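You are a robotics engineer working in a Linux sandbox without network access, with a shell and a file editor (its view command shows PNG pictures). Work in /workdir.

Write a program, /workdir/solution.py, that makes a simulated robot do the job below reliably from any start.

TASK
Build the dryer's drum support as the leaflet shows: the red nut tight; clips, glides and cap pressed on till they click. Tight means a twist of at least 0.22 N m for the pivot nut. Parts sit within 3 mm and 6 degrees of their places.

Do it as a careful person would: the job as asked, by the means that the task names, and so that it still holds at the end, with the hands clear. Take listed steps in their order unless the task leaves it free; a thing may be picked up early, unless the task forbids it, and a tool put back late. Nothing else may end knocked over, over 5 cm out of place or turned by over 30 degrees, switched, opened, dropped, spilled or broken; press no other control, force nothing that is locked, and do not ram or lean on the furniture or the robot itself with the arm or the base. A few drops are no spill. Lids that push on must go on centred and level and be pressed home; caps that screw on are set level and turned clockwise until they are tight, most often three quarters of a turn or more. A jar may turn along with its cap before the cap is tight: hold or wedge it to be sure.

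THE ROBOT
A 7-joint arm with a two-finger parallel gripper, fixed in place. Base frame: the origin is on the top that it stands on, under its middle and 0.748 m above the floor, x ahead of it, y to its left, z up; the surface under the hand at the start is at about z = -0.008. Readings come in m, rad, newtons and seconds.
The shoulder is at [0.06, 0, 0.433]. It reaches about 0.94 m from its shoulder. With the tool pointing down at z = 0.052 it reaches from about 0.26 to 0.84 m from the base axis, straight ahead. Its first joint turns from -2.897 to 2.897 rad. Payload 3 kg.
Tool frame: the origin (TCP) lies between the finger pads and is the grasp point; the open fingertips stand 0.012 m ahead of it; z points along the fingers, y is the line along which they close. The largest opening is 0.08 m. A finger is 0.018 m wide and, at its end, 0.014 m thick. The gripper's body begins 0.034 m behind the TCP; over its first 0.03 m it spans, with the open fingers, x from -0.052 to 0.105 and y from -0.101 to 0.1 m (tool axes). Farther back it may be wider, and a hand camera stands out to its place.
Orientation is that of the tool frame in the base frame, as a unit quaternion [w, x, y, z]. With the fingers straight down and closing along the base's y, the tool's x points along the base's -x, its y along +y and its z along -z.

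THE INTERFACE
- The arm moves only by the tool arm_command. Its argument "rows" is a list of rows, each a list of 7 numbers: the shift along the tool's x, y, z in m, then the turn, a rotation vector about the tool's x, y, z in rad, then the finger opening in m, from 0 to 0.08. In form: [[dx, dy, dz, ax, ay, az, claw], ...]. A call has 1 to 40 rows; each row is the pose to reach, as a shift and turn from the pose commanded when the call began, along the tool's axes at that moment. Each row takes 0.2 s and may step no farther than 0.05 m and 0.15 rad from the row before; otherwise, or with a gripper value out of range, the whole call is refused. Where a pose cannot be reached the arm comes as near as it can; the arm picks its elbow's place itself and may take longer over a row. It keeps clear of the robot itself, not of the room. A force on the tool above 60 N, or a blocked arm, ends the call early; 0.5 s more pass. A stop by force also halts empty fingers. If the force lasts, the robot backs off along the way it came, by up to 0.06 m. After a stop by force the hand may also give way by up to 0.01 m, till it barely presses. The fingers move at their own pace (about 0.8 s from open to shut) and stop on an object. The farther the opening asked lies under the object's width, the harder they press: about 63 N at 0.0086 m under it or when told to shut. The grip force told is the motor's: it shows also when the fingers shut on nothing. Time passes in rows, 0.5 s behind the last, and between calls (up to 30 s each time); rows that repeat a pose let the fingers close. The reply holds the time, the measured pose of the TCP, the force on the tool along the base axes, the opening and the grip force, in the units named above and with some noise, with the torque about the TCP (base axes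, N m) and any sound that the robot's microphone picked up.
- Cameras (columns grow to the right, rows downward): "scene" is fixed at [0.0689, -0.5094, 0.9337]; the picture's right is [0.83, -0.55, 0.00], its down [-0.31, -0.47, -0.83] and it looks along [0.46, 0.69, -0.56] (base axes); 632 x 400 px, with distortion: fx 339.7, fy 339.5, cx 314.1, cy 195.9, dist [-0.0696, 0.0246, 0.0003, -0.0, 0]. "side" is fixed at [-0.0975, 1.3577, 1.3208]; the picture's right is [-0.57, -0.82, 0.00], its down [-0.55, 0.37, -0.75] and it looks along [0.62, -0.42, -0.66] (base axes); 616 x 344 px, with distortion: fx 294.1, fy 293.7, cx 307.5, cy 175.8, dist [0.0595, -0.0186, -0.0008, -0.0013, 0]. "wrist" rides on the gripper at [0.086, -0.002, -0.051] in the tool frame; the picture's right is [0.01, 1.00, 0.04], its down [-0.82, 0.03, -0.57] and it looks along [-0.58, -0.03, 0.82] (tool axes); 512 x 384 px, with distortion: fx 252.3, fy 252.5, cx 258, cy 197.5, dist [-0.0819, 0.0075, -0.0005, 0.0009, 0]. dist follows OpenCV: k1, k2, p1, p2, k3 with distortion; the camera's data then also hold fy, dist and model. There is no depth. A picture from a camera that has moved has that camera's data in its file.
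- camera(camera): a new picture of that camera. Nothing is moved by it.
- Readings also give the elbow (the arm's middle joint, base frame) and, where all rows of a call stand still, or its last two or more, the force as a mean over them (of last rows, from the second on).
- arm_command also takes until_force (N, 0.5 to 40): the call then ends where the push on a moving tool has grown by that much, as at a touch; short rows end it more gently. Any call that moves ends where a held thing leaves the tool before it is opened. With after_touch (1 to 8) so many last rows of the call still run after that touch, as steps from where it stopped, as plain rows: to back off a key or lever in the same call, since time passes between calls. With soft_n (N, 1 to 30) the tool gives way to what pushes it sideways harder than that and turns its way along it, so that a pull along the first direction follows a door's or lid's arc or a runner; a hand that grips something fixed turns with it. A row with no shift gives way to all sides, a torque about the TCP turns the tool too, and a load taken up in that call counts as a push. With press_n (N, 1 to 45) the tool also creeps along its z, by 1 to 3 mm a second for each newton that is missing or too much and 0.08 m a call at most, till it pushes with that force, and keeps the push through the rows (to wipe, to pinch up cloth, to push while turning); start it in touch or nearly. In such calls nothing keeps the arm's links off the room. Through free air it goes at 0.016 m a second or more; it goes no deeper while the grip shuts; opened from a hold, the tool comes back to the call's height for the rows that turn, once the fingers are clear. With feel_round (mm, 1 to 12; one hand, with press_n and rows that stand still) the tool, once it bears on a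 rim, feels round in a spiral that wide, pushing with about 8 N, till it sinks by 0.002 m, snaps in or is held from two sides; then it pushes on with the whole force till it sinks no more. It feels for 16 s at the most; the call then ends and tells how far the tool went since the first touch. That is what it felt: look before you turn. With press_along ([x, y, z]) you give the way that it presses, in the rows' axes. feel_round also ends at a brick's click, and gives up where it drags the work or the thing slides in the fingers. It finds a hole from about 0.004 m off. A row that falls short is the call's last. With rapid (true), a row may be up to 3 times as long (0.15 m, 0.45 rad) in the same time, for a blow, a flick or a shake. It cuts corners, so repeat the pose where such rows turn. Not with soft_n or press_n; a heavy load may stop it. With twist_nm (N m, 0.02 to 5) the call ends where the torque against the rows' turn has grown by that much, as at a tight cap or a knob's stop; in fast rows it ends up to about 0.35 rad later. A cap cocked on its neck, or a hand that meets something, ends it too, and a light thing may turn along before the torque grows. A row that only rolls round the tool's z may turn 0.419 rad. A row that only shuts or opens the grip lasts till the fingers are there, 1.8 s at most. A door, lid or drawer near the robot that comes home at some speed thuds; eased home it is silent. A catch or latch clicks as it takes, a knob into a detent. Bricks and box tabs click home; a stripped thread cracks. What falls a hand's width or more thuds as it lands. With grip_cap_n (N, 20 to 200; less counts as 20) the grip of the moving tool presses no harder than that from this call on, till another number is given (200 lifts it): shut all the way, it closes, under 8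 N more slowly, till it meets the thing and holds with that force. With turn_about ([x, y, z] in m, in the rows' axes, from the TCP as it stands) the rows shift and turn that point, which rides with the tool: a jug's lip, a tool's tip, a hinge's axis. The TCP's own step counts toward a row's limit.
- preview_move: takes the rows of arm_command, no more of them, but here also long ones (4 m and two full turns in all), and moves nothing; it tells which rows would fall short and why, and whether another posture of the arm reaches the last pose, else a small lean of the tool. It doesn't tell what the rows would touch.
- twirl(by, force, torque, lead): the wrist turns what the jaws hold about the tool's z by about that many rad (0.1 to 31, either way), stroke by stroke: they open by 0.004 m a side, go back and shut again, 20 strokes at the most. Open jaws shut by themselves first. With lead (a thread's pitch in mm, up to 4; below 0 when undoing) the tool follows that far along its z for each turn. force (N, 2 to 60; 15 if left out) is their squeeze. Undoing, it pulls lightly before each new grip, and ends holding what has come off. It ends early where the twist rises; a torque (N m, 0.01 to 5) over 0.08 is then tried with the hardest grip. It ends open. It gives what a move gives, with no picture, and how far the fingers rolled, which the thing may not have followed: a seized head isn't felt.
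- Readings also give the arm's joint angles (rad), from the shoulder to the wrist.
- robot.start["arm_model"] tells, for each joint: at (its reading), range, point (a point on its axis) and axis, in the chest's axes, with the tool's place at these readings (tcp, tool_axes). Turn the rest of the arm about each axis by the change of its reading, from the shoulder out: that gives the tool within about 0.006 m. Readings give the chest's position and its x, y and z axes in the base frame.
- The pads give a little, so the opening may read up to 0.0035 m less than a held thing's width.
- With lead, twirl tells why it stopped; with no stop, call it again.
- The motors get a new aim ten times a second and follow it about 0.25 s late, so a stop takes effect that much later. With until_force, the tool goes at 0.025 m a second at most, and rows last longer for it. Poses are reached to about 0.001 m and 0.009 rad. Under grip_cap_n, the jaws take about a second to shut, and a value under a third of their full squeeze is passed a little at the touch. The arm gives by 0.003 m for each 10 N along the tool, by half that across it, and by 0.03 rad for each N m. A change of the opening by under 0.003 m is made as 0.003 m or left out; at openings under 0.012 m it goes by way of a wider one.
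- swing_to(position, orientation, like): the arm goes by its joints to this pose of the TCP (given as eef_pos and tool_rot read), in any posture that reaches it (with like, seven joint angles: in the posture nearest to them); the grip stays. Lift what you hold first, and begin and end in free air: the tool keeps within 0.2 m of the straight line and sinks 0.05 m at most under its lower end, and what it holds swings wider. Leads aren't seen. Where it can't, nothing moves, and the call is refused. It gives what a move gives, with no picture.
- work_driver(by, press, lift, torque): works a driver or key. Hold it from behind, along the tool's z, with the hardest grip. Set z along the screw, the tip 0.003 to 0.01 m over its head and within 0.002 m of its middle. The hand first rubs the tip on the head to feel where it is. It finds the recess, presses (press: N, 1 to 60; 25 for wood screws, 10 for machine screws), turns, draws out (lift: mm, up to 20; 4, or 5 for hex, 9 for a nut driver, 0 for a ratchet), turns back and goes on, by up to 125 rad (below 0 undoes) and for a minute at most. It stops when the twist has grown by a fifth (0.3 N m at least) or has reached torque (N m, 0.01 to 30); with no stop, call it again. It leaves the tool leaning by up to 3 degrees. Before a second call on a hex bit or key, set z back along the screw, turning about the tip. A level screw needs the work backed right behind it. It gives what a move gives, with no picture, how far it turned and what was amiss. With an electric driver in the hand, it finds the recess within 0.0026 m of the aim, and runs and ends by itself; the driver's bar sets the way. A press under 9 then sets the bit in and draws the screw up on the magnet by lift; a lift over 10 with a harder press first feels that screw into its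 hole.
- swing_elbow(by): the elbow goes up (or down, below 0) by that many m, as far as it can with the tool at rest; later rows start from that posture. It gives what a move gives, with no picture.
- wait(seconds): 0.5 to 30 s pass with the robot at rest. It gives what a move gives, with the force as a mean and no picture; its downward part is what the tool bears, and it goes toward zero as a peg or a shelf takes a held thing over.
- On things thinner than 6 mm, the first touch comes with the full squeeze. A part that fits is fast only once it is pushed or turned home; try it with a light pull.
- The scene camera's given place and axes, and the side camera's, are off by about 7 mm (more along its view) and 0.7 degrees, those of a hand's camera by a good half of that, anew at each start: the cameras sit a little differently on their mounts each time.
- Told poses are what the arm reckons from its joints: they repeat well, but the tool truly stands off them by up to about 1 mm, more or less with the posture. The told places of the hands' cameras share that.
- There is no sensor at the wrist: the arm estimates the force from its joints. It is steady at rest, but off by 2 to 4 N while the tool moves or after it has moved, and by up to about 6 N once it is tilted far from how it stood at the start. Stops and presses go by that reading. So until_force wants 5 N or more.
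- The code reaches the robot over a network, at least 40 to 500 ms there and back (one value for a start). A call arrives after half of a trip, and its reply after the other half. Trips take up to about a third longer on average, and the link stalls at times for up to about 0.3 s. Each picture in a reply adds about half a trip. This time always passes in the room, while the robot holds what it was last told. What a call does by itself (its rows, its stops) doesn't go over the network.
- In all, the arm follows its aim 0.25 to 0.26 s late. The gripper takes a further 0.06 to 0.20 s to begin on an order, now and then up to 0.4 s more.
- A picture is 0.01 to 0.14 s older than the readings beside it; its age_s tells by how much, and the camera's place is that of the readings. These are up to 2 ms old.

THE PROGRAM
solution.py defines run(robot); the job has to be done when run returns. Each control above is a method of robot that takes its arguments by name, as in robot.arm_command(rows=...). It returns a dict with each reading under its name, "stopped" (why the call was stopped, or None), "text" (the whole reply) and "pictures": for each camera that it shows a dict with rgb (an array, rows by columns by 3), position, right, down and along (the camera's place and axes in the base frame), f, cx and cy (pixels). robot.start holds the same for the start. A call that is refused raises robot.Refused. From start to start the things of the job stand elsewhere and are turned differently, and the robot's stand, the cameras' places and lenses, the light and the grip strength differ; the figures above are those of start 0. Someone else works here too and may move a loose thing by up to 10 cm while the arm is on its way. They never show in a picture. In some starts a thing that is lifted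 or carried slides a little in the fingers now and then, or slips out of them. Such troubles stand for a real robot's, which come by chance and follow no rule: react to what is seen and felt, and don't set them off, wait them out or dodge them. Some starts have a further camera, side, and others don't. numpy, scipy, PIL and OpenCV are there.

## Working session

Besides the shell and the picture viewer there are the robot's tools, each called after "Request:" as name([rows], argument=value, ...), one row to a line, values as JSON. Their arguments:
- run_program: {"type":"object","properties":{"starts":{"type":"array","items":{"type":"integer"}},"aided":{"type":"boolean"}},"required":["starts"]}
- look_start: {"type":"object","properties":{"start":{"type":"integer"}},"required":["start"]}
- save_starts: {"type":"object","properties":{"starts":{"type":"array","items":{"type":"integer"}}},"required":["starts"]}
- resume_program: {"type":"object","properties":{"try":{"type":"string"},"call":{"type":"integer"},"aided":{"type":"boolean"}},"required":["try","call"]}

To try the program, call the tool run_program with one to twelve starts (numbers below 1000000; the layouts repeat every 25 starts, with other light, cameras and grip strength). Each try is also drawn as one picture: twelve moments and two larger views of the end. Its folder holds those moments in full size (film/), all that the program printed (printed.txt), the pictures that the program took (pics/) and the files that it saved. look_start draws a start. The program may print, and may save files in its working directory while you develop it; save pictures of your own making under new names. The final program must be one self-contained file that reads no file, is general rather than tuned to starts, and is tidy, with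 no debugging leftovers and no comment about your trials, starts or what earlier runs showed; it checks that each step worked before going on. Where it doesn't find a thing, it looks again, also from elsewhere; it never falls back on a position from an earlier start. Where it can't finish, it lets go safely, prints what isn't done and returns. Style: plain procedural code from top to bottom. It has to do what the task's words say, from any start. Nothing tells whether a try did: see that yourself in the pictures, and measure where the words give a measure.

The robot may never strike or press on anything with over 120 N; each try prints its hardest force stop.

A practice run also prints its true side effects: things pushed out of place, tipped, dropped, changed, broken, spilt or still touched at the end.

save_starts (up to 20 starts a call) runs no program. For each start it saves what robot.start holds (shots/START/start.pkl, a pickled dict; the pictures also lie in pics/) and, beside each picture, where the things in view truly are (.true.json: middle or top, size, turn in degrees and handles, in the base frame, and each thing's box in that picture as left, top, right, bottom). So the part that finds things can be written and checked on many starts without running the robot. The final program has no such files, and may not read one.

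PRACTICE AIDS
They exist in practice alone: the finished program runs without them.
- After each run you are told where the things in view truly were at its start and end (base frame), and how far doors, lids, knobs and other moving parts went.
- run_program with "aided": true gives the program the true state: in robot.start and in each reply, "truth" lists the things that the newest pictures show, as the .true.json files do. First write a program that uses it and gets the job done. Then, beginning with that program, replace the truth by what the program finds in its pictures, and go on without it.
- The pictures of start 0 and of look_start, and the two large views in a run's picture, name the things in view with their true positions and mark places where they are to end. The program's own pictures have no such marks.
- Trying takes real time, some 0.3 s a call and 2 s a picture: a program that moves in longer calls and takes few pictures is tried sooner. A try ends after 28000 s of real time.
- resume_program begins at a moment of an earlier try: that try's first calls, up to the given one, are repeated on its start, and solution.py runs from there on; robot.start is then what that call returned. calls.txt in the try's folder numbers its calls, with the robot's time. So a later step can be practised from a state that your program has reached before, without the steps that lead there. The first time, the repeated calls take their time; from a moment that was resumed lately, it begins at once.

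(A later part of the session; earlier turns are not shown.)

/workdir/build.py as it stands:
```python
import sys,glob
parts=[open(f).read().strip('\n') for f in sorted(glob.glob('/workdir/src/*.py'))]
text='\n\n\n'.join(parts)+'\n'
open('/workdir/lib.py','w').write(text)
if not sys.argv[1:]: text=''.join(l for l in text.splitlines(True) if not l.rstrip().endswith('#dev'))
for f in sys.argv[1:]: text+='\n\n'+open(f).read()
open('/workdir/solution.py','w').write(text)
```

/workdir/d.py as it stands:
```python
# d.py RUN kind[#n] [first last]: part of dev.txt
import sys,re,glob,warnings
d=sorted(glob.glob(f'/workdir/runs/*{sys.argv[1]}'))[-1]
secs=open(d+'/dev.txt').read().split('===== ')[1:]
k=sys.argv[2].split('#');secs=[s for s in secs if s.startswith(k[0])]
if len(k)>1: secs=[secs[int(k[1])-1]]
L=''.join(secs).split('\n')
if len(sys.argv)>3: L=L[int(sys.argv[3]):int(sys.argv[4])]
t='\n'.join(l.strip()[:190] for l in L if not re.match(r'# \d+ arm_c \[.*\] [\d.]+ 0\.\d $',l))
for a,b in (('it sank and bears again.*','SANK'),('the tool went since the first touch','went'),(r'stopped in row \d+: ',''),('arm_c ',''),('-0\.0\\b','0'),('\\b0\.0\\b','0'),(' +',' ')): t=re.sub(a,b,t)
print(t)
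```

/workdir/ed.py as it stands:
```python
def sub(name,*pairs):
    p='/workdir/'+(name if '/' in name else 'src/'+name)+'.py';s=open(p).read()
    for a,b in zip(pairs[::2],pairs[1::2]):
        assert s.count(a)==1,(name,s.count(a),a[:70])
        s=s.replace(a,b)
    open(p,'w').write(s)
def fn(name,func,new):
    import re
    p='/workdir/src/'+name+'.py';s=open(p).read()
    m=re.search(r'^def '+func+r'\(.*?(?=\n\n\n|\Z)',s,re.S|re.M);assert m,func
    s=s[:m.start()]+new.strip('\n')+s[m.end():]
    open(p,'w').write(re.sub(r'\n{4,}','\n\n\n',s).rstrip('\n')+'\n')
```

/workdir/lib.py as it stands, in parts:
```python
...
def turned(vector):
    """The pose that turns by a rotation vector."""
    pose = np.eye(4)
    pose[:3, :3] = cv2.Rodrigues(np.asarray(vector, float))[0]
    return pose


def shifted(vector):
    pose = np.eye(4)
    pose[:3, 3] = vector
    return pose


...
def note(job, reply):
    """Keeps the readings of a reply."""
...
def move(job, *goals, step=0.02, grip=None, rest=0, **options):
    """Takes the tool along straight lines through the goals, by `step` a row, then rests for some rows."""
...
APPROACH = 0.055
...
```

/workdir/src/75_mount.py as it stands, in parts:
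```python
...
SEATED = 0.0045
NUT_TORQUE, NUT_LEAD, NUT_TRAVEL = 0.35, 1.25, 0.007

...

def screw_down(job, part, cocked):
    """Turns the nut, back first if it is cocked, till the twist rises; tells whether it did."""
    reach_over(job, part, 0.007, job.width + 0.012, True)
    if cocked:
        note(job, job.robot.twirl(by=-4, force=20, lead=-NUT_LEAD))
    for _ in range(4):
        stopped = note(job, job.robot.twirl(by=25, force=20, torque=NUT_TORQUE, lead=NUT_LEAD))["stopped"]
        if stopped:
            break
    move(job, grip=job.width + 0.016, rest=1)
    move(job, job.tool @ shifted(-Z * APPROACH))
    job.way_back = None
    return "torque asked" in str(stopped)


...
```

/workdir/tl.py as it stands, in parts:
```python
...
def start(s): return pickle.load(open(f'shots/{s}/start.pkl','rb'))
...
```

```bash
cd /workdir && python3 - <<'E'
import pickle,glob,re
for r in sorted(glob.glob('runs/01[124]_*')):
    s,log=pickle.load(open(r+'/log.pkl','rb'))
    o=[]
    for i,(n,k,rep) in enumerate(log):
        if n=='twirl':
            if not o: z0=log[i-1][2]['eef_pos'][2]; t0=log[i-1][2]['time_s']
            o.append(f"[{rep['fingers rolled']:.0f}r {rep['strokes']}s dz{(rep['eef_pos'][2]-z0)*1e3:.1f} t{rep['time_s']-t0:.0f} g{rep['finger_gap']*1e3:.0f} F{rep['wrist_force'][2]} q{rep['joint angles'][4:]}]")
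    print(r[5:],*o)
E
for r in 012_start138 014_start144 014_start145 014_start142; do echo $r; python3 -W ignore d.py $r nut | tail -n 22 | cut -c1-170; done
```

```text
011_start126 [18r 7s dz-4.5 t69 g46 F-0.5 q[0.499, 0.473, 2.059]] [16r 6s dz-8.7 t136 g46 F-1.7 q[0.494, 0.457, 2.084]] [3r 7s dz-9.6 t193 g45 F-1.2 q[-0.07, 0.4, -0.18]]
011_start127
011_start128 [17r 6s dz-2.2 t65 g49 F0.9 q[1.1, 0.108, 1.819]] [15r 7s dz-6.5 t137 g47 F-0.5 q[0.714, 0.026, 0.911]]
011_start129 [18r 7s dz-4.5 t66 g47 F1.0 q[1.278, 0.035, 1.773]] [16r 6s dz-7.8 t130 g47 F0.6 q[1.353, 0.038, 1.728]] [8r 5s dz-9.5 t180 g46 F0.6 q[0.297, -0.124, 0.0]]
011_start132 [18r 7s dz-4.8 t68 g42 F1.2 q[0.567, 0.422, 2.025]] [16r 6s dz-6.6 t132 g41 F1.0 q[0.525, 0.428, 2.073]] [5r 4s dz-8.5 t170 g41 F0.7 q[0.016, 0.363, 0.81]]
011_start139 [20r 7s dz-4.3 t68 g44 F-0.7 q[1.04, 0.347, 1.765]] [14r 7s dz-8.2 t139 g44 F-0.7 q[0.401, 0.173, 0.124]]
012_start133 [18r 7s dz-4.3 t64 g42 F2.2 q[0.634, 0.342, 1.974]] [14r 7s dz-6.9 t132 g42 F2.0 q[-0.278, 0.276, 0.197]]
012_start134
012_start135 [20r 7s dz-4.8 t64 g44 F1.4 q[1.293, 0.047, 1.698]] [16r 6s dz-8.1 t126 g44 F-0.5 q[1.318, 0.054, 1.717]] [1r 2s dz-8.2 t150 g44 F0.5 q[-0.056, -0.091, -0.464]]
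012_start136
012_start137 [21r 7s dz-5.8 t68 g49 F-0.8 q[0.353, 0.593, 1.869]] [11r 6s dz-7.4 t129 g49 F-0.7 q[-0.443, 0.613, -0.248]]
012_start138 [18r 7s dz-3.9 t68 g45 F0.6 q[0.635, 0.445, 1.997]] [16r 6s dz-5.3 t135 g45 F0.1 q[0.656, 0.438, 2.012]] [10r 6s dz-5.2 t196 g45 F-0.2 q[0.663, 0.438, 2.011]] [12r 5s dz-5.3 t258 g46 F-0.2 q[0.627, 0.412, 1.848]] [14r 7s dz-7.4 t331 g47 F-0.3 q[0.597, 0.414, 1.941]] [13r 6s dz-7.8 t401 g47 F0.1 q[0.614, 0.429, 1.923]] [4r 5s dz-7.9 t451 g46 F-0.1 q[-0.445, 0.386, -0.613]]
014_start142 [18r 7s dz-4.6 t67 g42 F0.4 q[1.127, 0.126, 1.854]] [16r 6s dz-7.6 t131 g42 F0.2 q[1.19, 0.106, 1.822]] [5r 4s dz-8.9 t168 g42 F-0.4 q[0.323, -0.042, 0.229]]
014_start143 [17r 6s dz-4.7 t65 g44 F-0.3 q[0.459, 0.515, 1.892]] [16r 6s dz-8.4 t130 g42 F0.5 q[0.483, 0.515, 1.881]] [6r 4s dz-9.5 t169 g43 F-0.2 q[0.204, 0.482, 1.061]]
014_start144 [21r 7s dz-2.9 t66 g43 F-0.1 q[1.25, 0.152, 1.731]] [16r 6s dz-5.5 t129 g42 F-0.1 q[1.248, 0.133, 1.731]] [16r 6s dz-7.3 t195 g42 F-2.6 q[1.23, 0.124, 1.761]] [14r 7s dz-7.3 t274 g43 F1.1 q[0.707, -0.03, 0.553]]
014_start145 [18r 7s dz-2.5 t67 g44 F0.6 q[1.223, 0.051, 1.716]] [16r 6s dz-5.5 t132 g44 F-0.4 q[1.272, 0.063, 1.717]] [16r 6s dz-7.1 t201 g43 F0.7 q[1.306, 0.045, 1.698]] [13r 5s dz-7.6 t262 g43 F0.2 q[1.318, 0.04, 1.691]] [15r 6s dz-10.8 t338 g45 F-0.3 q[1.232, 0.012, 1.686]] [16r 6s dz-12.6 t410 g45 F1.0 q[1.255, 0.052, 1.686]] [7r 5s dz-13.5 t464 g44 F-0.3 q[0.349, -0.096, 0.168]]
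014_start146 [19r 7s dz-4.2 t64 g44 F-0.2 q[1.171, 0.171, 1.812]] [14r 7s dz-6.0 t134 g44 F0.1 q[0.18, -0.005, -0.042]]
014_start147 [18r 7s dz-3.3 t69 g48 F0.4 q[0.572, 0.466, 1.929]] [15r 7s dz-5.4 t147 g48 F0.8 q[0.154, 0.379, 0.932]] [0r 2s dz-5.7 t161 g48 F1.2 q[0.178, 0.386, 0.991]]
014_start149 [18r 7s dz-3.3 t69 g47 F-0.4 q[1.138, 0.089, 1.785]] [16r 6s dz-6.8 t134 g46 F-0.3 q[1.162, 0.117, 1.808]] [2r 3s dz-6.9 t161 g46 F-0.6 q[0.19, -0.049, 0.143]]
014_start165 [18r 7s dz-3.1 t69 g46 F0.1 q[0.611, 0.382, 1.974]] [16r 6s dz-7.1 t135 g46 F0.8 q[0.625, 0.358, 1.99]] [3r 4s dz-8.5 t172 g46 F0.1 q[-0.351, 0.305, -0.148]]
012_start138
at -0.1 -0.4 -0.3 | -0.1 0.2 0
# 271 [-0.9, -0.4, 0.2] 0.0288 59.1
hand@274 -0.1 0.1 0.5 | -0.2 -0.1 0 m0.85
bracket@274 0 -1.9 -0.7 | -0.4 0.3 -0.6 m0.70
# 276 7 [-0.9, 0, 0.9] 0.0288 59.1 TOUCH
off -0.6 0.3 17.1 | 0.6 0 0
# 277 10 4 [0.5, -0.1, 1.5] 0.0288 59.1 went: [-0.0019, 0.0001, 0] | SANK
off 2.0 0.1 7.7 | 0.4 0.3 -0.3
bracket@280 -0.9 2.4 0.4 | 0.2 -0.3 0.6 m0.73
after@280 0.1 -0.3 7.9 | 0.1 0.6 0 m0.92
# 283 twirl 25 20 0.35 1.25 [0.4, -0.3, 0.6] 0.0452 0.1 fingers rolled: 17.628 | strokes: 7
# 284 twirl 25 20 0.35 1.25 [-0.6, -0.3, 0.1] 0.0452 0.2 fingers rolled: 15.708 | strokes: 6
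# 285 twirl 25 20 0.35 1.25 [-0.8, -0.4, -0.2] 0.0452 0.2 fingers rolled: 10.472 | strokes: 6
# 286 twirl 25 20 0.35 1.25 [-1.1, 0.5, -0.2] 0.0457 0 fingers rolled: 12.392 | strokes: 5
bracket@289 -0.1 1.5 0.4 | 0.1 0 -0.6 m0.90
after@289 0 -0.2 1.1 | 0.2 0.1 0 m0.88
# 293 twirl 25 20 0.35 1.25 [-0.8, 0.3, -0.3] 0.047 0 fingers rolled: 14.137 | strokes: 7
# 294 twirl 25 20 0.35 1.25 [-0.3, -0.4, 0.1] 0.047 0.1 fingers rolled: 12.584 | strokes: 6
# 295 twirl 25 20 0.35 1.25 [-0.8, 0.8, -0.1] 0.0465 0.1 fingers rolled: 4.102 | strokes: 5 | stopped: the twist at the wrist rose to the torque asked for
bracket@298 0.7 -0.2 0 | 0 -0.1 -1.0 m0.80
after@298 0 -0.1 1.2 | 0 0.1 0 m0.87

014_start144
nut call 259 cpu 50
close@263 2 [ 292. -184. 17.] [-0. 0. 1.] 0.94 0.85
plan 0 0 0 [-0. -0. 6.] room 15 0.3 0
pre@266 0.1 -0.3 0.2 | 0.1 0 0 m0.95
at -0.5 0.4 0.4 | 0 -0.3 0
# 268 20 [1.7, -2.5, -0.1] 0.0281 19.8
# 269 200 [0.4, 0, -0.4] 0.0278 39.7
hand@272 -0.4 0.3 0.5 | 0.3 0.4 0 m0.76
bracket@272 -0.2 0.3 0.2 | -0.2 -0.2 0.2 m0.82
# 274 7 [-0.8, -1.7, 1.9] 0.0278 38.8 TOUCH
off -0.2 -0.2 8.5 | 0 0 0
bracket@277 -0.2 -0.1 -0.3 | -0.1 0 -0.1 m0.88
after@277 0 -0.2 9.6 | 0.2 -0.2 0 m0.90
# 280 twirl 25 20 0.35 1.25 [3.0, -0.1, -0.1] 0.0434 0.1 fingers rolled: 20.769 | strokes: 7
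# 281 twirl 25 20 0.35 1.25 [0.8, -1.6, -0.1] 0.0421 0.1 fingers rolled: 15.708 | strokes: 6
# 282 twirl 25 20 0.35 1.25 [0.3, -3.7, -2.6] 0.0419 0 fingers rolled: 15.708 | strokes: 6
# 283 twirl 25 20 0.35 1.25 [2.2, -1.2, 1.1] 0.0429 0.1 fingers rolled: 14.015 | strokes: 7 | stopped: the twist at the wrist rose to the torque asked for
bracket@286 0.1 -0.4 0.2 | 0.3 0.1 -0.2 m0.84
after@286 -0.4 -0.2 1.1 | 0.3 -0.5 0 m0.89

014_start145
# 258 20 [-0.4, -0.2, 1.5] 0.0281 16.2
# 259 200 [-0.5, 1.0, 1.5] 0.0275 58.7
hand@262 -0.4 0 0.3 | 0 0.1 0 m0.76
bracket@262 -0.5 0.2 -0.2 | 0.1 -0.1 -0.1 m0.81
# 264 7 [1.2, 0, -1.0] 0.0275 58.7 TOUCH
off -0.1 0.1 9.4 | -0.1 -0.1 0
bracket@267 -0.2 -0.3 0 | 0 0 0 m0.84
after@267 0 0.1 9.3 | -0.1 0.1 0.1 m0.93
# 270 twirl 25 20 0.35 1.25 [0.9, -0.4, 0.6] 0.0437 0 fingers rolled: 17.977 | strokes: 7
# 271 twirl 25 20 0.35 1.25 [-1.1, 0.7, -0.4] 0.0437 0 fingers rolled: 15.708 | strokes: 6
# 272 twirl 25 20 0.35 1.25 [-0.7, 0.3, 0.7] 0.0429 0.1 fingers rolled: 15.708 | strokes: 6
# 273 twirl 25 20 0.35 1.25 [-0.3, -0.6, 0.2] 0.0429 0.1 fingers rolled: 12.566 | strokes: 5
bracket@276 1.2 -0.5 -0.3 | 0 -0.1 -0.4 m0.85
after@276 -0.1 0.1 0.9 | 0 -0.3 0 m0.83
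# 280 twirl 25 20 0.35 1.25 [-0.7, 0, -0.3] 0.0446 0.1 fingers rolled: 14.835 | strokes: 6
# 281 twirl 25 20 0.35 1.25 [-0.6, 0.7, 1.0] 0.0448 0.1 fingers rolled: 15.708 | strokes: 6
# 282 twirl 25 20 0.35 1.25 [-1.3, -1.7, -0.3] 0.0443 0.1 fingers rolled: 7.173 | strokes: 5 | stopped: the twist at the wrist rose to the torque asked for
bracket@285 -3.3 0.7 -0.9 | 0.2 0.4 -1.7 m0.75
after@285 -0.1 0.7 1.4 | -0.8 -0.3 0 m0.12
bracket@287 0 -1.1 1.3 | -0.1 0.7 0.8 m0.67
after@287 -0.4 3.7 1.5 | -2.4 -0.4 0.1 m0.86

014_start142
nut call 259 cpu 65
close@263 2 [572. 35. 5.] [ 0. -0. 1.] 0.95 0.84
plan 0 0 0 [0. 0. 6.] room 15 0 0
pre@266 0 0 0 | 0 0 -0.2 m0.94
at 0.2 -0.2 -0.5 | -0.1 -0.1 -0.2
# 268 20 [0.6, -0.6, 0] 0.027 17.4
# 269 200 [0.2, 0.5, -1.6] 0.0265 56.5
hand@272 0.1 -0.3 0.3 | -0.2 -0.3 0 m0.76
bracket@272 -0.2 0 0.1 | -0.1 -0.1 0 m0.91
# 274 7 [-0.9, 0.2, 2.3] 0.0265 56.5 TOUCH
off 0 0.4 7.6 | -0.3 -0.3 -0.6
bracket@277 -0.5 0.1 0.1 | -0.2 0.1 -0.1 m0.90
after@277 -0.1 0.3 7.9 | -0.4 0.1 0 m0.90
# 280 twirl 25 20 0.35 1.25 [1.8, 0.9, 0.4] 0.042 0 fingers rolled: 17.977 | strokes: 7
# 281 twirl 25 20 0.35 1.25 [-0.1, -1.7, 0.2] 0.042 0 fingers rolled: 15.708 | strokes: 6
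# 282 twirl 25 20 0.35 1.25 [-0.9, -0.2, -0.4] 0.042 0.1 fingers rolled: 4.992 | strokes: 4 | stopped: the twist at the wrist rose to the torque asked for
bracket@285 0 -0.1 -0.2 | -0.1 0 0 m0.91
after@285 0.1 0.4 0.8 | -0.5 0.2 0 m0.85
```

```bash
cd /workdir && cat ed.py && python3 - <<'E'
from ed import *
sub('75_mount', 'NUT_TORQUE, NUT_LEAD, NUT_TRAVEL = 0.35, 1.25, 0.007', 'NUT_TIGHT, NUT_LEAD, NUT_TRAVEL = 0.22, 1.25, 0.007')
fn('75_mount', 'screw_down', '''def tighten(job):
    """Nudges the nut on with the hardest grip; tells whether it bore the twist that makes it tight.

    The torque reading is off by another amount after each move, so only what fades from it as the pads give counts.
    """
    move(job, job.tool @ turned(-Z * 0.9), grip=job.width + 0.016)
    move(job, grip=0, rest=4, grip_cap_n=200, soft_n=3)
    twists = []
    while len(twists) < 4 or len(twists) < 10 and 0.25 < np.mean(twists[-4:]) / NUT_TIGHT < 1.4:
        loaded = move(job, job.tool @ turned(Z * 0.08))["wrist_torque"][2]
        twists.append(loaded - note(job, job.robot.wait(seconds=3))["wrist_torque"][2])
    print("Twists", *np.round(twists, 2))  #dev
    move(job, grip=job.width + 0.016, rest=2)
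    return np.mean(twists[-4:]) > NUT_TIGHT


def screw_down(job, part, cocked):
    """Runs the nut down, back first if it is cocked, and tightens it; tells whether it is tight."""
    reach_over(job, part, 0.007, job.width + 0.012, True)
    if cocked:
        note(job, job.robot.twirl(by=-4, force=35, lead=-NUT_LEAD))
    for spell in range(5):
        reply = note(job, job.robot.twirl(by=25, force=35, torque=1.6 * NUT_TIGHT, lead=NUT_LEAD))
        tight = bool(reply["stopped"] or spell >= 2) and tighten(job)
        if tight:
            break
    move(job, job.tool @ shifted(-Z * APPROACH))
    job.way_back = None
    return tight
''')
E
cat > dev/torque.py <<'E'
def reach_over(*a): pass
class Spy:
    def __init__(s, r): s.r = r
    def __getattr__(s, n):
        def call(**k):
            rep = getattr(s.r, n)(**k)
            if n == 'twirl': print('twirl', rep['fingers rolled'], rep['strokes'], str(rep['stopped'])[-30:], rep.get('heard'), state(s.r))
            if n == 'wait': print(state(s.r), end=' ')
            if rep.get('heard'): print('HEARD', rep['heard'])
            return rep
        return call
def state(robot):
    T = robot.camera(camera="wrist")["truth"]
    g = lambda n: next((t for t in T if n in t["name"]), None)
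    n, b = g("pivot nut"), g("bracket")
    return f'n{n and n["yaw"]} b{b and b["yaw"]}'.replace('.0', '')
def run(robot):
    job = Record(robot=Spy(robot), clicked=False, grip=robot.start["finger_gap"], width=0.029); note(job, robot.start)
    print('free', tighten(job), tighten(job))
    print(screw_down(job, None, False), state(robot))
E
python3 build.py dev/torque.py; sed -n '/^def tighten/,$p' src/75_mount.py | head -60
```

```text
def sub(name,*pairs):
    p='/workdir/'+(name if '/' in name else 'src/'+name)+'.py';s=open(p).read()
    for a,b in zip(pairs[::2],pairs[1::2]):
        assert s.count(a)==1,(name,s.count(a),a[:70])
        s=s.replace(a,b)
    open(p,'w').write(s)
def fn(name,func,new):
    import re
    p='/workdir/src/'+name+'.py';s=open(p).read()
    m=re.search(r'^def '+func+r'\(.*?(?=\n\n\n|\Z)',s,re.S|re.M);assert m,func
    s=s[:m.start()]+new.strip('\n')+s[m.end():]
    open(p,'w').write(re.sub(r'\n{4,}','\n\n\n',s).rstrip('\n')+'\n')
def tighten(job):
    """Nudges the nut on with the hardest grip; tells whether it bore the twist that makes it tight.

    The torque reading is off by another amount after each move, so only what fades from it as the pads give counts.
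    """
    move(job, job.tool @ turned(-Z * 0.9), grip=job.width + 0.016)
    move(job, grip=0, rest=4, grip_cap_n=200, soft_n=3)
    twists = []
    while len(twists) < 4 or len(twists) < 10 and 0.25 < np.mean(twists[-4:]) / NUT_TIGHT < 1.4:
        loaded = move(job, job.tool @ turned(Z * 0.08))["wrist_torque"][2]
        twists.append(loaded - note(job, job.robot.wait(seconds=3))["wrist_torque"][2])
    print("Twists", *np.round(twists, 2))  #dev
    move(job, grip=job.width + 0.016, rest=2)
    return np.mean(twists[-4:]) > NUT_TIGHT


def screw_down(job, part, cocked):
    """Runs the nut down, back first if it is cocked, and tightens it; tells whether it is tight."""
    reach_over(job, part, 0.007, job.width + 0.012, True)
    if cocked:
        note(job, job.robot.twirl(by=-4, force=35, lead=-NUT_LEAD))
    for spell in range(5):
        reply = note(job, job.robot.twirl(by=25, force=35, torque=1.6 * NUT_TIGHT, lead=NUT_LEAD))
        tight = bool(reply["stopped"] or spell >= 2) and tighten(job)
        if tight:
            break
    move(job, job.tool @ shifted(-Z * APPROACH))
    job.way_back = None
    return tight


def make_fast(job, part, seat):
    """Works on a part that is on its post till it is down, has clicked if it is pressed, and is tight if it is the nut."""
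    fast = job.clicked if part.kind in PRESSED else part.kind != "nut"
    for attempt in range(4):
        height = height_on_post(job, part, seat)
        if height < SEATED and fast:
            return True
        if attempt == 3:
            return False
        if part.kind == "nut":
            fast = screw_down(job, part, fast)
        else:
            press_home(job, part)
            fast |= job.clicked
```

Request:
resume_program(try="014_start145", call=270, aided=true)

```text
start 145: the program ran to its end; ended at 914 s after 95 calls; force stops 0; side effects: none; picture: runs/019_start145/film.png
truly, at the start (base frame, m): drum support bracket middle [0.466, 0.039, 0.036], turned -101.0 degrees; idler arm middle [0.588, 0.334, 0.013], turned -32.0 degrees; idler pulley middle [0.663, 0.185, 0.014], turned -6.0 degrees; brass spacer middle [0.322, 0.369, 0.0], turned 173.0 degrees; drum roller middle [0.313, 0.28, 0.018], turned -85.0 degrees; drum roller middle [0.29, 0.158, 0.018], turned 11.0 degrees; pivot nut middle [0.592, 0.13, 0.011], turned -132.0 degrees; axle cap middle [0.73, 0.042, 0.011], turned 110.0 degrees; triangle clip middle [0.891, 0.053, -0.002], turned -135.0 degrees; drum glide middle [0.764, 0.097, 0.012], turned 16.0 degrees; triangle clip middle [0.771, 0.163, 0.008], turned -2.0 degrees; drum glide middle [0.697, -0.043, 0.003], turned 148.0 degrees; green work board middle [0.528, 0.165, 0.002], turned -12.0 degrees; drum support leaflet middle [0.468, 0.506, 0.126], turned -19.0 degrees
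truly, at the end (base frame, m): drum support bracket middle [0.466, 0.037, 0.036], turned -104.0 degrees; idler arm middle [0.425, 0.044, 0.034], turned -104.0 degrees; idler pulley middle [0.663, 0.185, 0.014], turned -6.0 degrees; drum roller middle [0.471, -0.07, 0.036], turned -99.0 degrees; fiber washer middle [0.47, -0.07, 0.052], turned 155.0 degrees; drum roller middle [0.519, 0.129, 0.047], turned 9.0 degrees; fiber washer middle [0.519, 0.128, 0.063], turned 8.0 degrees; pivot nut middle [0.437, 0.09, 0.033], turned -127.0 degrees; axle cap middle [0.731, 0.042, 0.011], turned 110.0 degrees; triangle clip middle [0.47, -0.068, 0.058], turned 17.0 degrees; drum glide middle [0.508, 0.0, 0.022], turned 76.0 degrees; triangle clip middle [0.518, 0.131, 0.069], turned 17.0 degrees; drum glide middle [0.52, 0.053, 0.025], turned 76.0 degrees; green work board middle [0.528, 0.165, 0.002], turned -12.0 degrees; drum support leaflet middle [0.468, 0.506, 0.126], turned -19.0 degrees
n-73 b-101 n-77 b-101 n-82 b-101 n-86 b-101 Twists -0.13 0.03 -0.02 -0.01
n-91 b-101 n-96 b-101 n-100 b-101 n-104 b-102 Twists -0.03 0.02 0.02 0.15
free False False
twirl 16.93 6 None None n5 b-102
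twirl 8.133 5 t rose to the torque asked for None n-109 b-102
n-110 b-102 n-110 b-102 n-110 b-102 n-109 b-102 n-110 b-102 n-112 b-102 n-115 b-102 n-117 b-102 n-117 b-102 n-118 b-102 Twists 0.16 0.08 -0.02 0.02 0.18 0.27 0.31 0.25 0.07 0.05
twirl 0.192 2 t rose to the torque asked for None n-118 b-102
n-119 b-103 n-119 b-103 n-119 b-103 n-120 b-103 n-121 b-103 n-124 b-103 n-127 b-104 Twists 0.16 0.18 0.14 0.11 0.36 0.43 0.49
True n-127 b-104
```

```bash
cd /workdir && python3 - <<'E'
from ed import *
fn('75_mount', 'tighten', '''def tighten(job):
    """Nudges the nut on with the hardest grip; tells whether it bore the twist that makes it tight.

    The torque reading is off by another amount after each move, so only what fades from it as the pads give counts.
    """
    move(job, job.tool @ turned(-Z * 0.9), grip=job.width + 0.016)
    move(job, grip=0, rest=4, grip_cap_n=200, soft_n=3)
    twists, borne = [], 0.0
    while len(twists) < 10 and borne < 1.4 * NUT_TIGHT:
        loaded = move(job, job.tool @ turned(Z * 0.08))["wrist_torque"][2]
        twists.append(loaded - note(job, job.robot.wait(seconds=3))["wrist_torque"][2])
        borne = max(borne, sum(twists[-3:]) / 3)
    print("Twists", *np.round(twists, 2))  #dev
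    move(job, grip=job.width + 0.016, rest=2)
    return borne > NUT_TIGHT
''')
E
python3 build.py dev/log.py; cat src/20_camera.py src/30_shapes.py src/40_fit.py
```

```text
# ---------------------------------------------------------------- pictures

def told_pose(picture):
    pose = shifted(picture["position"])
    axes = np.column_stack([picture["right"], picture["down"], picture["along"]])
    pose[:3, :3] = Rotation.from_matrix(axes).as_matrix()
    return pose


def make_view(job, picture, on_wrist):
    """A picture with its lens and, for the wrist camera, the tool's pose and the opening."""
    lens = np.array([[picture["f"], 0, picture["cx"]], [0, picture.get("fy", picture["f"]), picture["cy"]], [0, 0, 1]])
    told = told_pose(picture)
    return Record(rgb=np.asarray(picture["rgb"]), lens=lens, dist=np.array(picture.get("dist", np.zeros(5)), float),
                  told=told, tool=told @ inv(job.told_mount) if on_wrist else None, gap=job.gap, maps={})


def camera_pose(job, view):
    return view.told if view.tool is None else view.tool @ job.mount


def take_view(job):
    view = make_view(job, job.robot.camera(camera="wrist")["pictures"]["wrist"], True)
    job.tool = view.tool
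    return view


def to_pixels(view, points):
    """Pixels of points given in the camera's frame; those far outside its field stay outside."""
    depth = np.maximum(points[..., 2], 1e-4)
    x, y = np.clip(points[..., 0] / depth, -9, 9), np.clip(points[..., 1] / depth, -9, 9)
    k1, k2, p1, p2, k3 = view.dist
    r = np.minimum(x * x + y * y, 3.0)
    gain = 1 + r * (k1 + r * (k2 + r * k3))
    bent = np.stack([x * gain + 2 * p1 * x * y + p2 * (r + 2 * x * x),
                     y * gain + 2 * p2 * x * y + p1 * (r + 2 * y * y)], axis=-1)
    return bent * view.lens.diagonal()[:2] + view.lens[:2, 2]


def project(job, view, points):
    return to_pixels(view, carry(inv(camera_pose(job, view)), points))


def inside(view, pixels, border=3):
    return ((pixels >= border) & (pixels <= np.array(view.rgb.shape[1::-1]) - 1 - border)).all(axis=-1)


def sample(image, pixels):
    """The image's values at a table of pixels."""
    return cv2.remap(image, pixels.astype(np.float32), None, cv2.INTER_LINEAR, borderMode=cv2.BORDER_REPLICATE)


def fingers_in(view):
    sides = () if view.tool is None else (0, np.pi)
    return [new_thing("finger", view.tool @ turned(Z * side) @ shifted(Y * view.gap / 2)) for side in sides]


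def outline_of(job, view, things):
    """1 where the picture shows one of the things, else 0."""
    outline = np.zeros(view.rgb.shape[:2], np.uint8)
    for thing in things:
        for hull in thing.shape.hulls:
            pixels = project(job, view, carry(thing.pose, hull.corners * thing.size))
            cv2.fillConvexPoly(outline, cv2.convexHull(np.rint(pixels).astype(np.int32)), 1)
    return outline


def open_field(job, view):
    """1 where the picture is not covered by the fingers, else 0."""
    if "field" not in view.maps:
        view.maps["field"] = 1 - cv2.dilate(outline_of(job, view, fingers_in(view)), np.ones((7, 7), np.uint8))
    return view.maps["field"]


def plan_view(job, view, image, points):
    """The image's values at a grid of points in the room, and which of them it shows."""
    pixels = project(job, view, points)
    return sample(image, pixels), inside(view, pixels) & (sample(open_field(job, view), pixels) > 0)


def flat_grid(frame, half_x, half_y, spacing):
    x, y = np.meshgrid(np.arange(-half_x, half_x, spacing), np.arange(-half_y, half_y, spacing))
    return carry(frame, np.stack([x, y, 0 * x], axis=-1))


def look_at(job, point, distance, slant=0.0, side=None, firmly=1.0):
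    """A picture of a point from about this distance, this slant from the vertical and this side, or None."""
    upright = np.arcsin(-job.mount[0, 2])
    screens = [thing for thing in job.things if thing.kind in ("stand", "leaflet", "basket")]
    tools, costs = [], []
    for yaw, more, farther in product(np.arange(-8, 8) * np.pi / 8, (0, -0.25, 0.25, 0.5), (1, 1.35, 1.8)):
        tool = pointing_down(yaw + (side or 0.0), upright - slant - more)
        tools.append(placed(tool, point - carry(tool @ job.mount, Z * distance * farther)))
        around = point + level(circle(0.02, count=4), 0)
        hidden = sum(hidden_by(thing, around, (tools[-1] @ job.mount)[:3, 3]).sum() for thing in screens)
        costs.append(2 * abs(more) + 2 * (farther - 1) + 0.7 * hidden + (0 if side is None else firmly * abs(yaw)))
    return take_view(job) if go_to_best(job, tools, costs) else None


def new_job(robot):
    arm = read_arm(robot.start)
    mount = inv(arm.tool) @ told_pose(robot.start["pictures"]["wrist"])
    job = Record(robot=robot, arm=arm, told_mount=mount, mount=mount, hand=hand_points(mount), grip=OPEN,
                 table=0.0, unseen=0.0, things=[new_thing("stand", np.eye(4))], held=None, in_hand=None, white=None,
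                 scale=1.0, failed=[], blanks=[], last_seen=[], clicked=False, way_back=None)
    note(job, robot.start)
    return job
# ---------------------------------------------------------------- shapes, in mm at their usual size

def circle(radius, x=0.0, y=0.0, count=36):
    angles = np.arange(count) * 2 * np.pi / count
    return np.column_stack([x + radius * np.cos(angles), y + radius * np.sin(angles)])


def rectangle(length, width, x=0.0, y=0.0):
    return np.array([(1, 1), (-1, 1), (-1, -1), (1, -1)]) * (length / 2, width / 2) + (x, y)


def rounded(corners, radius):
    points = np.vstack([circle(radius, x, y, 24) for x, y in corners])
    return points[ConvexHull(points).vertices]


def level(outline, z):
    return np.column_stack([outline, np.full(len(outline), z)])


def prism(outline, bottom, top):
    return np.vstack([level(outline, bottom), level(outline, top)])


def post(radius, bottom, top, x=0.0, y=0.0, chamfer=1.0):
    return np.vstack([prism(circle(radius, x, y), bottom, top - chamfer), level(circle(radius - chamfer, x, y), top)])


def make_shape(solids, marks=(), spacing=1.2, round_solids=(), drawn=99):
    """A model from convex solids, with the edges of the first `drawn` and of marks (closed lines on a face)."""
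    lines, hulls, blocks = [], [], []
    for number, points in enumerate(solids):
        hull = ConvexHull(points)
        for face, neighbours in enumerate(hull.neighbors):
            for other in neighbours[neighbours > face]:
                one, two = hull.equations[[face, other], :3]
                if one @ two < 0.9999 and number < drawn:
                    lines.append((*points[np.intersect1d(hull.simplices[face], hull.simplices[other])],
                                  one, two, one @ two < 0.8))
        low, high = points.min(axis=0) * MM, points.max(axis=0) * MM
        hulls.append(Record(corners=points * MM, planes=np.unique(hull.equations.round(6), axis=0) * (1, 1, 1, MM),
                            middle=(low + high) / 2, span=norm(high - low) / 2))
        blocks.append((np.eye(4), low, high, (high - low)[:2].min() / 2 * (number in round_solids)))
    for points, normal in marks:
        lines += [(a, b, normal, normal, True) for a, b in zip(points, np.roll(points, 1, axis=0))]
    rows = []
    for a, b, one, two, sharp in lines:
        count = int(np.ceil(norm(b - a) / spacing))
        rows += [((a + (b - a) * (k + 0.5) / count) * MM, (b - a) / count * MM, one, two, sharp) for k in range(count)]
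    points, steps, one, two, sharp = map(np.array, zip(*rows))
    corners = np.vstack(solids) * MM
    return Record(points=points, steps=steps, one=one, two=two, sharp=sharp, hulls=hulls, blocks=blocks,
                  corners=corners, height=corners[:, 2].max(), radius=norm(corners[:, :2], axis=1).max())


def ring_shape(radius, height, bore):
    return make_shape([prism(circle(radius), 0, height)],
                      [(level(circle(bore), height), Z), (level(circle(bore), 0), -Z)], round_solids=[0])
# ---------------------------------------------------------------- fitting edge models to pictures

def new_thing(kind, pose, size=1.0, gripped=False):
    return Record(kind=kind, shape=SHAPES[kind], pose=pose, size=np.ones(3) * size, seat=None, gripped=gripped)


def middle_of(thing):
    return carry(thing.pose, Z * thing.shape.height * thing.size / 2)


def slopes(view):
    """How brightness and colour change from pixel to pixel, to the right and downward."""
    if "slopes" not in view.maps:
        mixed = view.rgb.astype(np.float32) @ np.float32([[0.3, 0.7, 0.3], [0.55, -0.7, 0.3], [0.15, 0, -0.6]])
        smooth = cv2.GaussianBlur(mixed, (0, 0), 0.6)
        view.maps["slopes"] = [cv2.Scharr(smooth, -1, dx, dy) / 32 for dx, dy in ((1, 0), (0, 1))]
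    return view.maps["slopes"]


def edge_strength(view, pixels, normals):
    """The strength of edges across the normals, at a row of pixels for each of them."""
    right, down = (sample(slope, pixels) for slope in slopes(view))
    nx, ny = normals[:, None, :1], normals[:, None, 1:]
    return np.sqrt(np.maximum(((right * nx + down * ny) ** 2 - (right * ny - down * nx) ** 2).sum(axis=-1), 0))


def hidden_by(thing, points, eye):
    """Which points of the room the thing hides from the eye."""
    into = inv(thing.pose)
    points, eye = carry(into, points) / thing.size, carry(into, eye) / thing.size
    rays, far, hidden = unit(eye - points), norm(eye - points, axis=1), np.zeros(len(points), bool)
    for hull in thing.shape.hulls:
        near = np.flatnonzero(norm(np.cross(hull.middle - points, rays), axis=1) < hull.span)
        if len(near):
            outside = points[near] @ hull.planes[:, :3].T + hull.planes[:, 3] + 0.05 * MM
            rate = rays[near] @ hull.planes[:, :3].T + 1e-12
            enter = np.where(rate < 0, -outside / rate, 0).max(axis=1)
            hidden[near] |= enter < np.where(rate > 0, -outside / rate, far[near, None]).min(axis=1)
    return hidden


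def seen_edges(job, view, thing, covers=()):
    """The thing's edge points that face the camera: where they lie, their normals and lengths in the picture."""
    shape, camera = thing.shape, camera_pose(job, view)
    rays = carry(inv(thing.pose), camera[:3, 3]) / thing.size - shape.points
    one, two = (shape.one * rays).sum(axis=1) > 0, (shape.two * rays).sum(axis=1) > 0
    index = np.flatnonzero((one != two) | (one & shape.sharp))
    for cover in [thing] + others(covers, [thing]) + (fingers_in(view) if thing.gripped else []):
        index = index[~hidden_by(cover, carry(thing.pose, shape.points[index] * thing.size), camera[:3, 3])]
    into, local = inv(camera) @ thing.pose, shape.points[index] * thing.size
    pixels = to_pixels(view, carry(into, local))
    along = to_pixels(view, carry(into, local + shape.steps[index] * thing.size)) - pixels
    shown = inside(view, pixels)
    if not thing.gripped:
        columns, rows = np.rint(pixels[shown]).astype(int).T
        shown[shown] = open_field(job, view)[rows, columns] > 0
    return Record(local=local[shown], into=into, pixels=pixels[shown], normals=unit(along[shown, ::-1] * (1, -1)),
                  lengths=norm(along[shown], axis=1), share=shown.mean() if len(shown) else 0.0)


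def nearest_edges(view, edges, reach):
    """For each edge point how far along its normal the picture's edge lies, in pixels, and how clear it is."""
    offsets = np.arange(-reach - 1.5, reach + 1.6, 0.5)
    strength = edge_strength(view, edges.pixels[:, None] + offsets[:, None] * edges.normals[:, None], edges.normals)
    centre = strength[:, 2:-2]
    peaks = centre * ((centre >= strength[:, 1:-3]) & (centre > strength[:, 3:-1]))
    rows, best = np.arange(len(peaks)), np.argmax(np.sqrt(peaks) * np.exp(-0.8 * (offsets[2:-2] / reach) ** 2), axis=1)
    before, top, after = (strength[rows, best + k] for k in (0, 2, 4))
    offset = offsets[best + 2] + np.clip((after - before) / np.maximum(4 * top - 2 * before - 2 * after, 1e-6), -0.6, 0.6)
    return offset, peaks[rows, best] ** 2 / (peaks[rows, best] ** 2 + 9)


def edge_rates(view, edges):
    """How the edge points move along their normals as the thing turns, shifts and grows, and as the camera moves."""
    seen = carry(edges.into, edges.local)
    by_camera = np.column_stack([((to_pixels(view, seen + 1e-5 * axis) - edges.pixels) * edges.normals).sum(axis=1)
                                 for axis in np.eye(3)]) / 1e-5
    by_thing = by_camera @ edges.into[:3, :3]
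    growth = by_thing * edges.local
    return (np.column_stack([np.cross(edges.local, by_thing), by_thing, growth, growth.sum(axis=1)]),
            -np.column_stack([np.cross(seen, by_camera), by_camera]))


def freedom(tilt=0.0, turn=0.0, slide=0.0, rise=0.0, stretch=(0, 0, 0), grow=0.0):
    """How far a fit may readily take a thing, along its own axes."""
    return np.maximum([tilt, tilt, turn, slide, slide, rise, *stretch, grow], 1e-7)


def fit(job, things, views, freedoms, reaches=(4, 3, 2, 1.5, 1.5), covers=(), camera=None):
    """Moves the things, and the wrist camera's mount if it has a freedom, till their edges meet the pictures'."""
    weights = np.concatenate([*freedoms, (freedom() if camera is None else camera)[:6]]) ** -2.0
    total = np.zeros(len(weights))
    for reach in reaches:
        tables = []
        for (number, thing), view in product(enumerate(things), views):
            edges = seen_edges(job, view, thing, covers)
            if len(edges.pixels) > 5:
                rates = np.zeros((len(edges.pixels), len(weights)))
                rates[:, 10 * number:10 * number + 10], rates[:, -6:] = edge_rates(view, edges)
                offset, clear = nearest_edges(view, edges, reach)
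                tables.append((rates, offset, clear * np.minimum(edges.lengths, 4) / 3))
        if not tables:
            return
        rates, offset, trust = map(np.concatenate, zip(*tables))
        step = np.zeros(len(weights))
        for width in (0.7, 0.45, 0.3):
            weighted = rates.T * trust / (1 + ((offset - rates @ step) / (width * reach)) ** 2)
            step = np.linalg.solve(weighted @ rates + np.diag(weights), weighted @ offset - weights * total)
        total += step
        for thing, change in zip(things, step[:-6].reshape(-1, 10)):
            thing.pose = thing.pose @ placed(turned(change[:3]), change[3:6])
            thing.size = thing.size * (1 + change[6:9] + change[9])
        if camera is not None:
            job.mount = job.mount @ placed(turned(step[-6:-3]), step[-3:])


def edge_lengths(job, thing, views, covers=()):
    """The length of the thing's edges that the pictures bear out, and of all that they should show, in pixels."""
    met, length = 0.0, 1e-9
    for view in views:
        edges = seen_edges(job, view, thing, covers)
        if len(edges.pixels) > 5:
            offset, clear = nearest_edges(view, edges, 2)
            met += (edges.lengths * clear * np.exp(-0.5 * offset ** 2)).sum()
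            length += edges.lengths.sum()
    return met, length


def edge_match(job, thing, views, covers=()):
    met, length = edge_lengths(job, thing, views, covers)
    return met / length


def evidence(job, thing, views, covers=()):
    """For a choice between poses: edges that are borne out speak for one, the others against it."""
    met, length = edge_lengths(job, thing, views, covers)
    return met ** 2.5 / length ** 2
```

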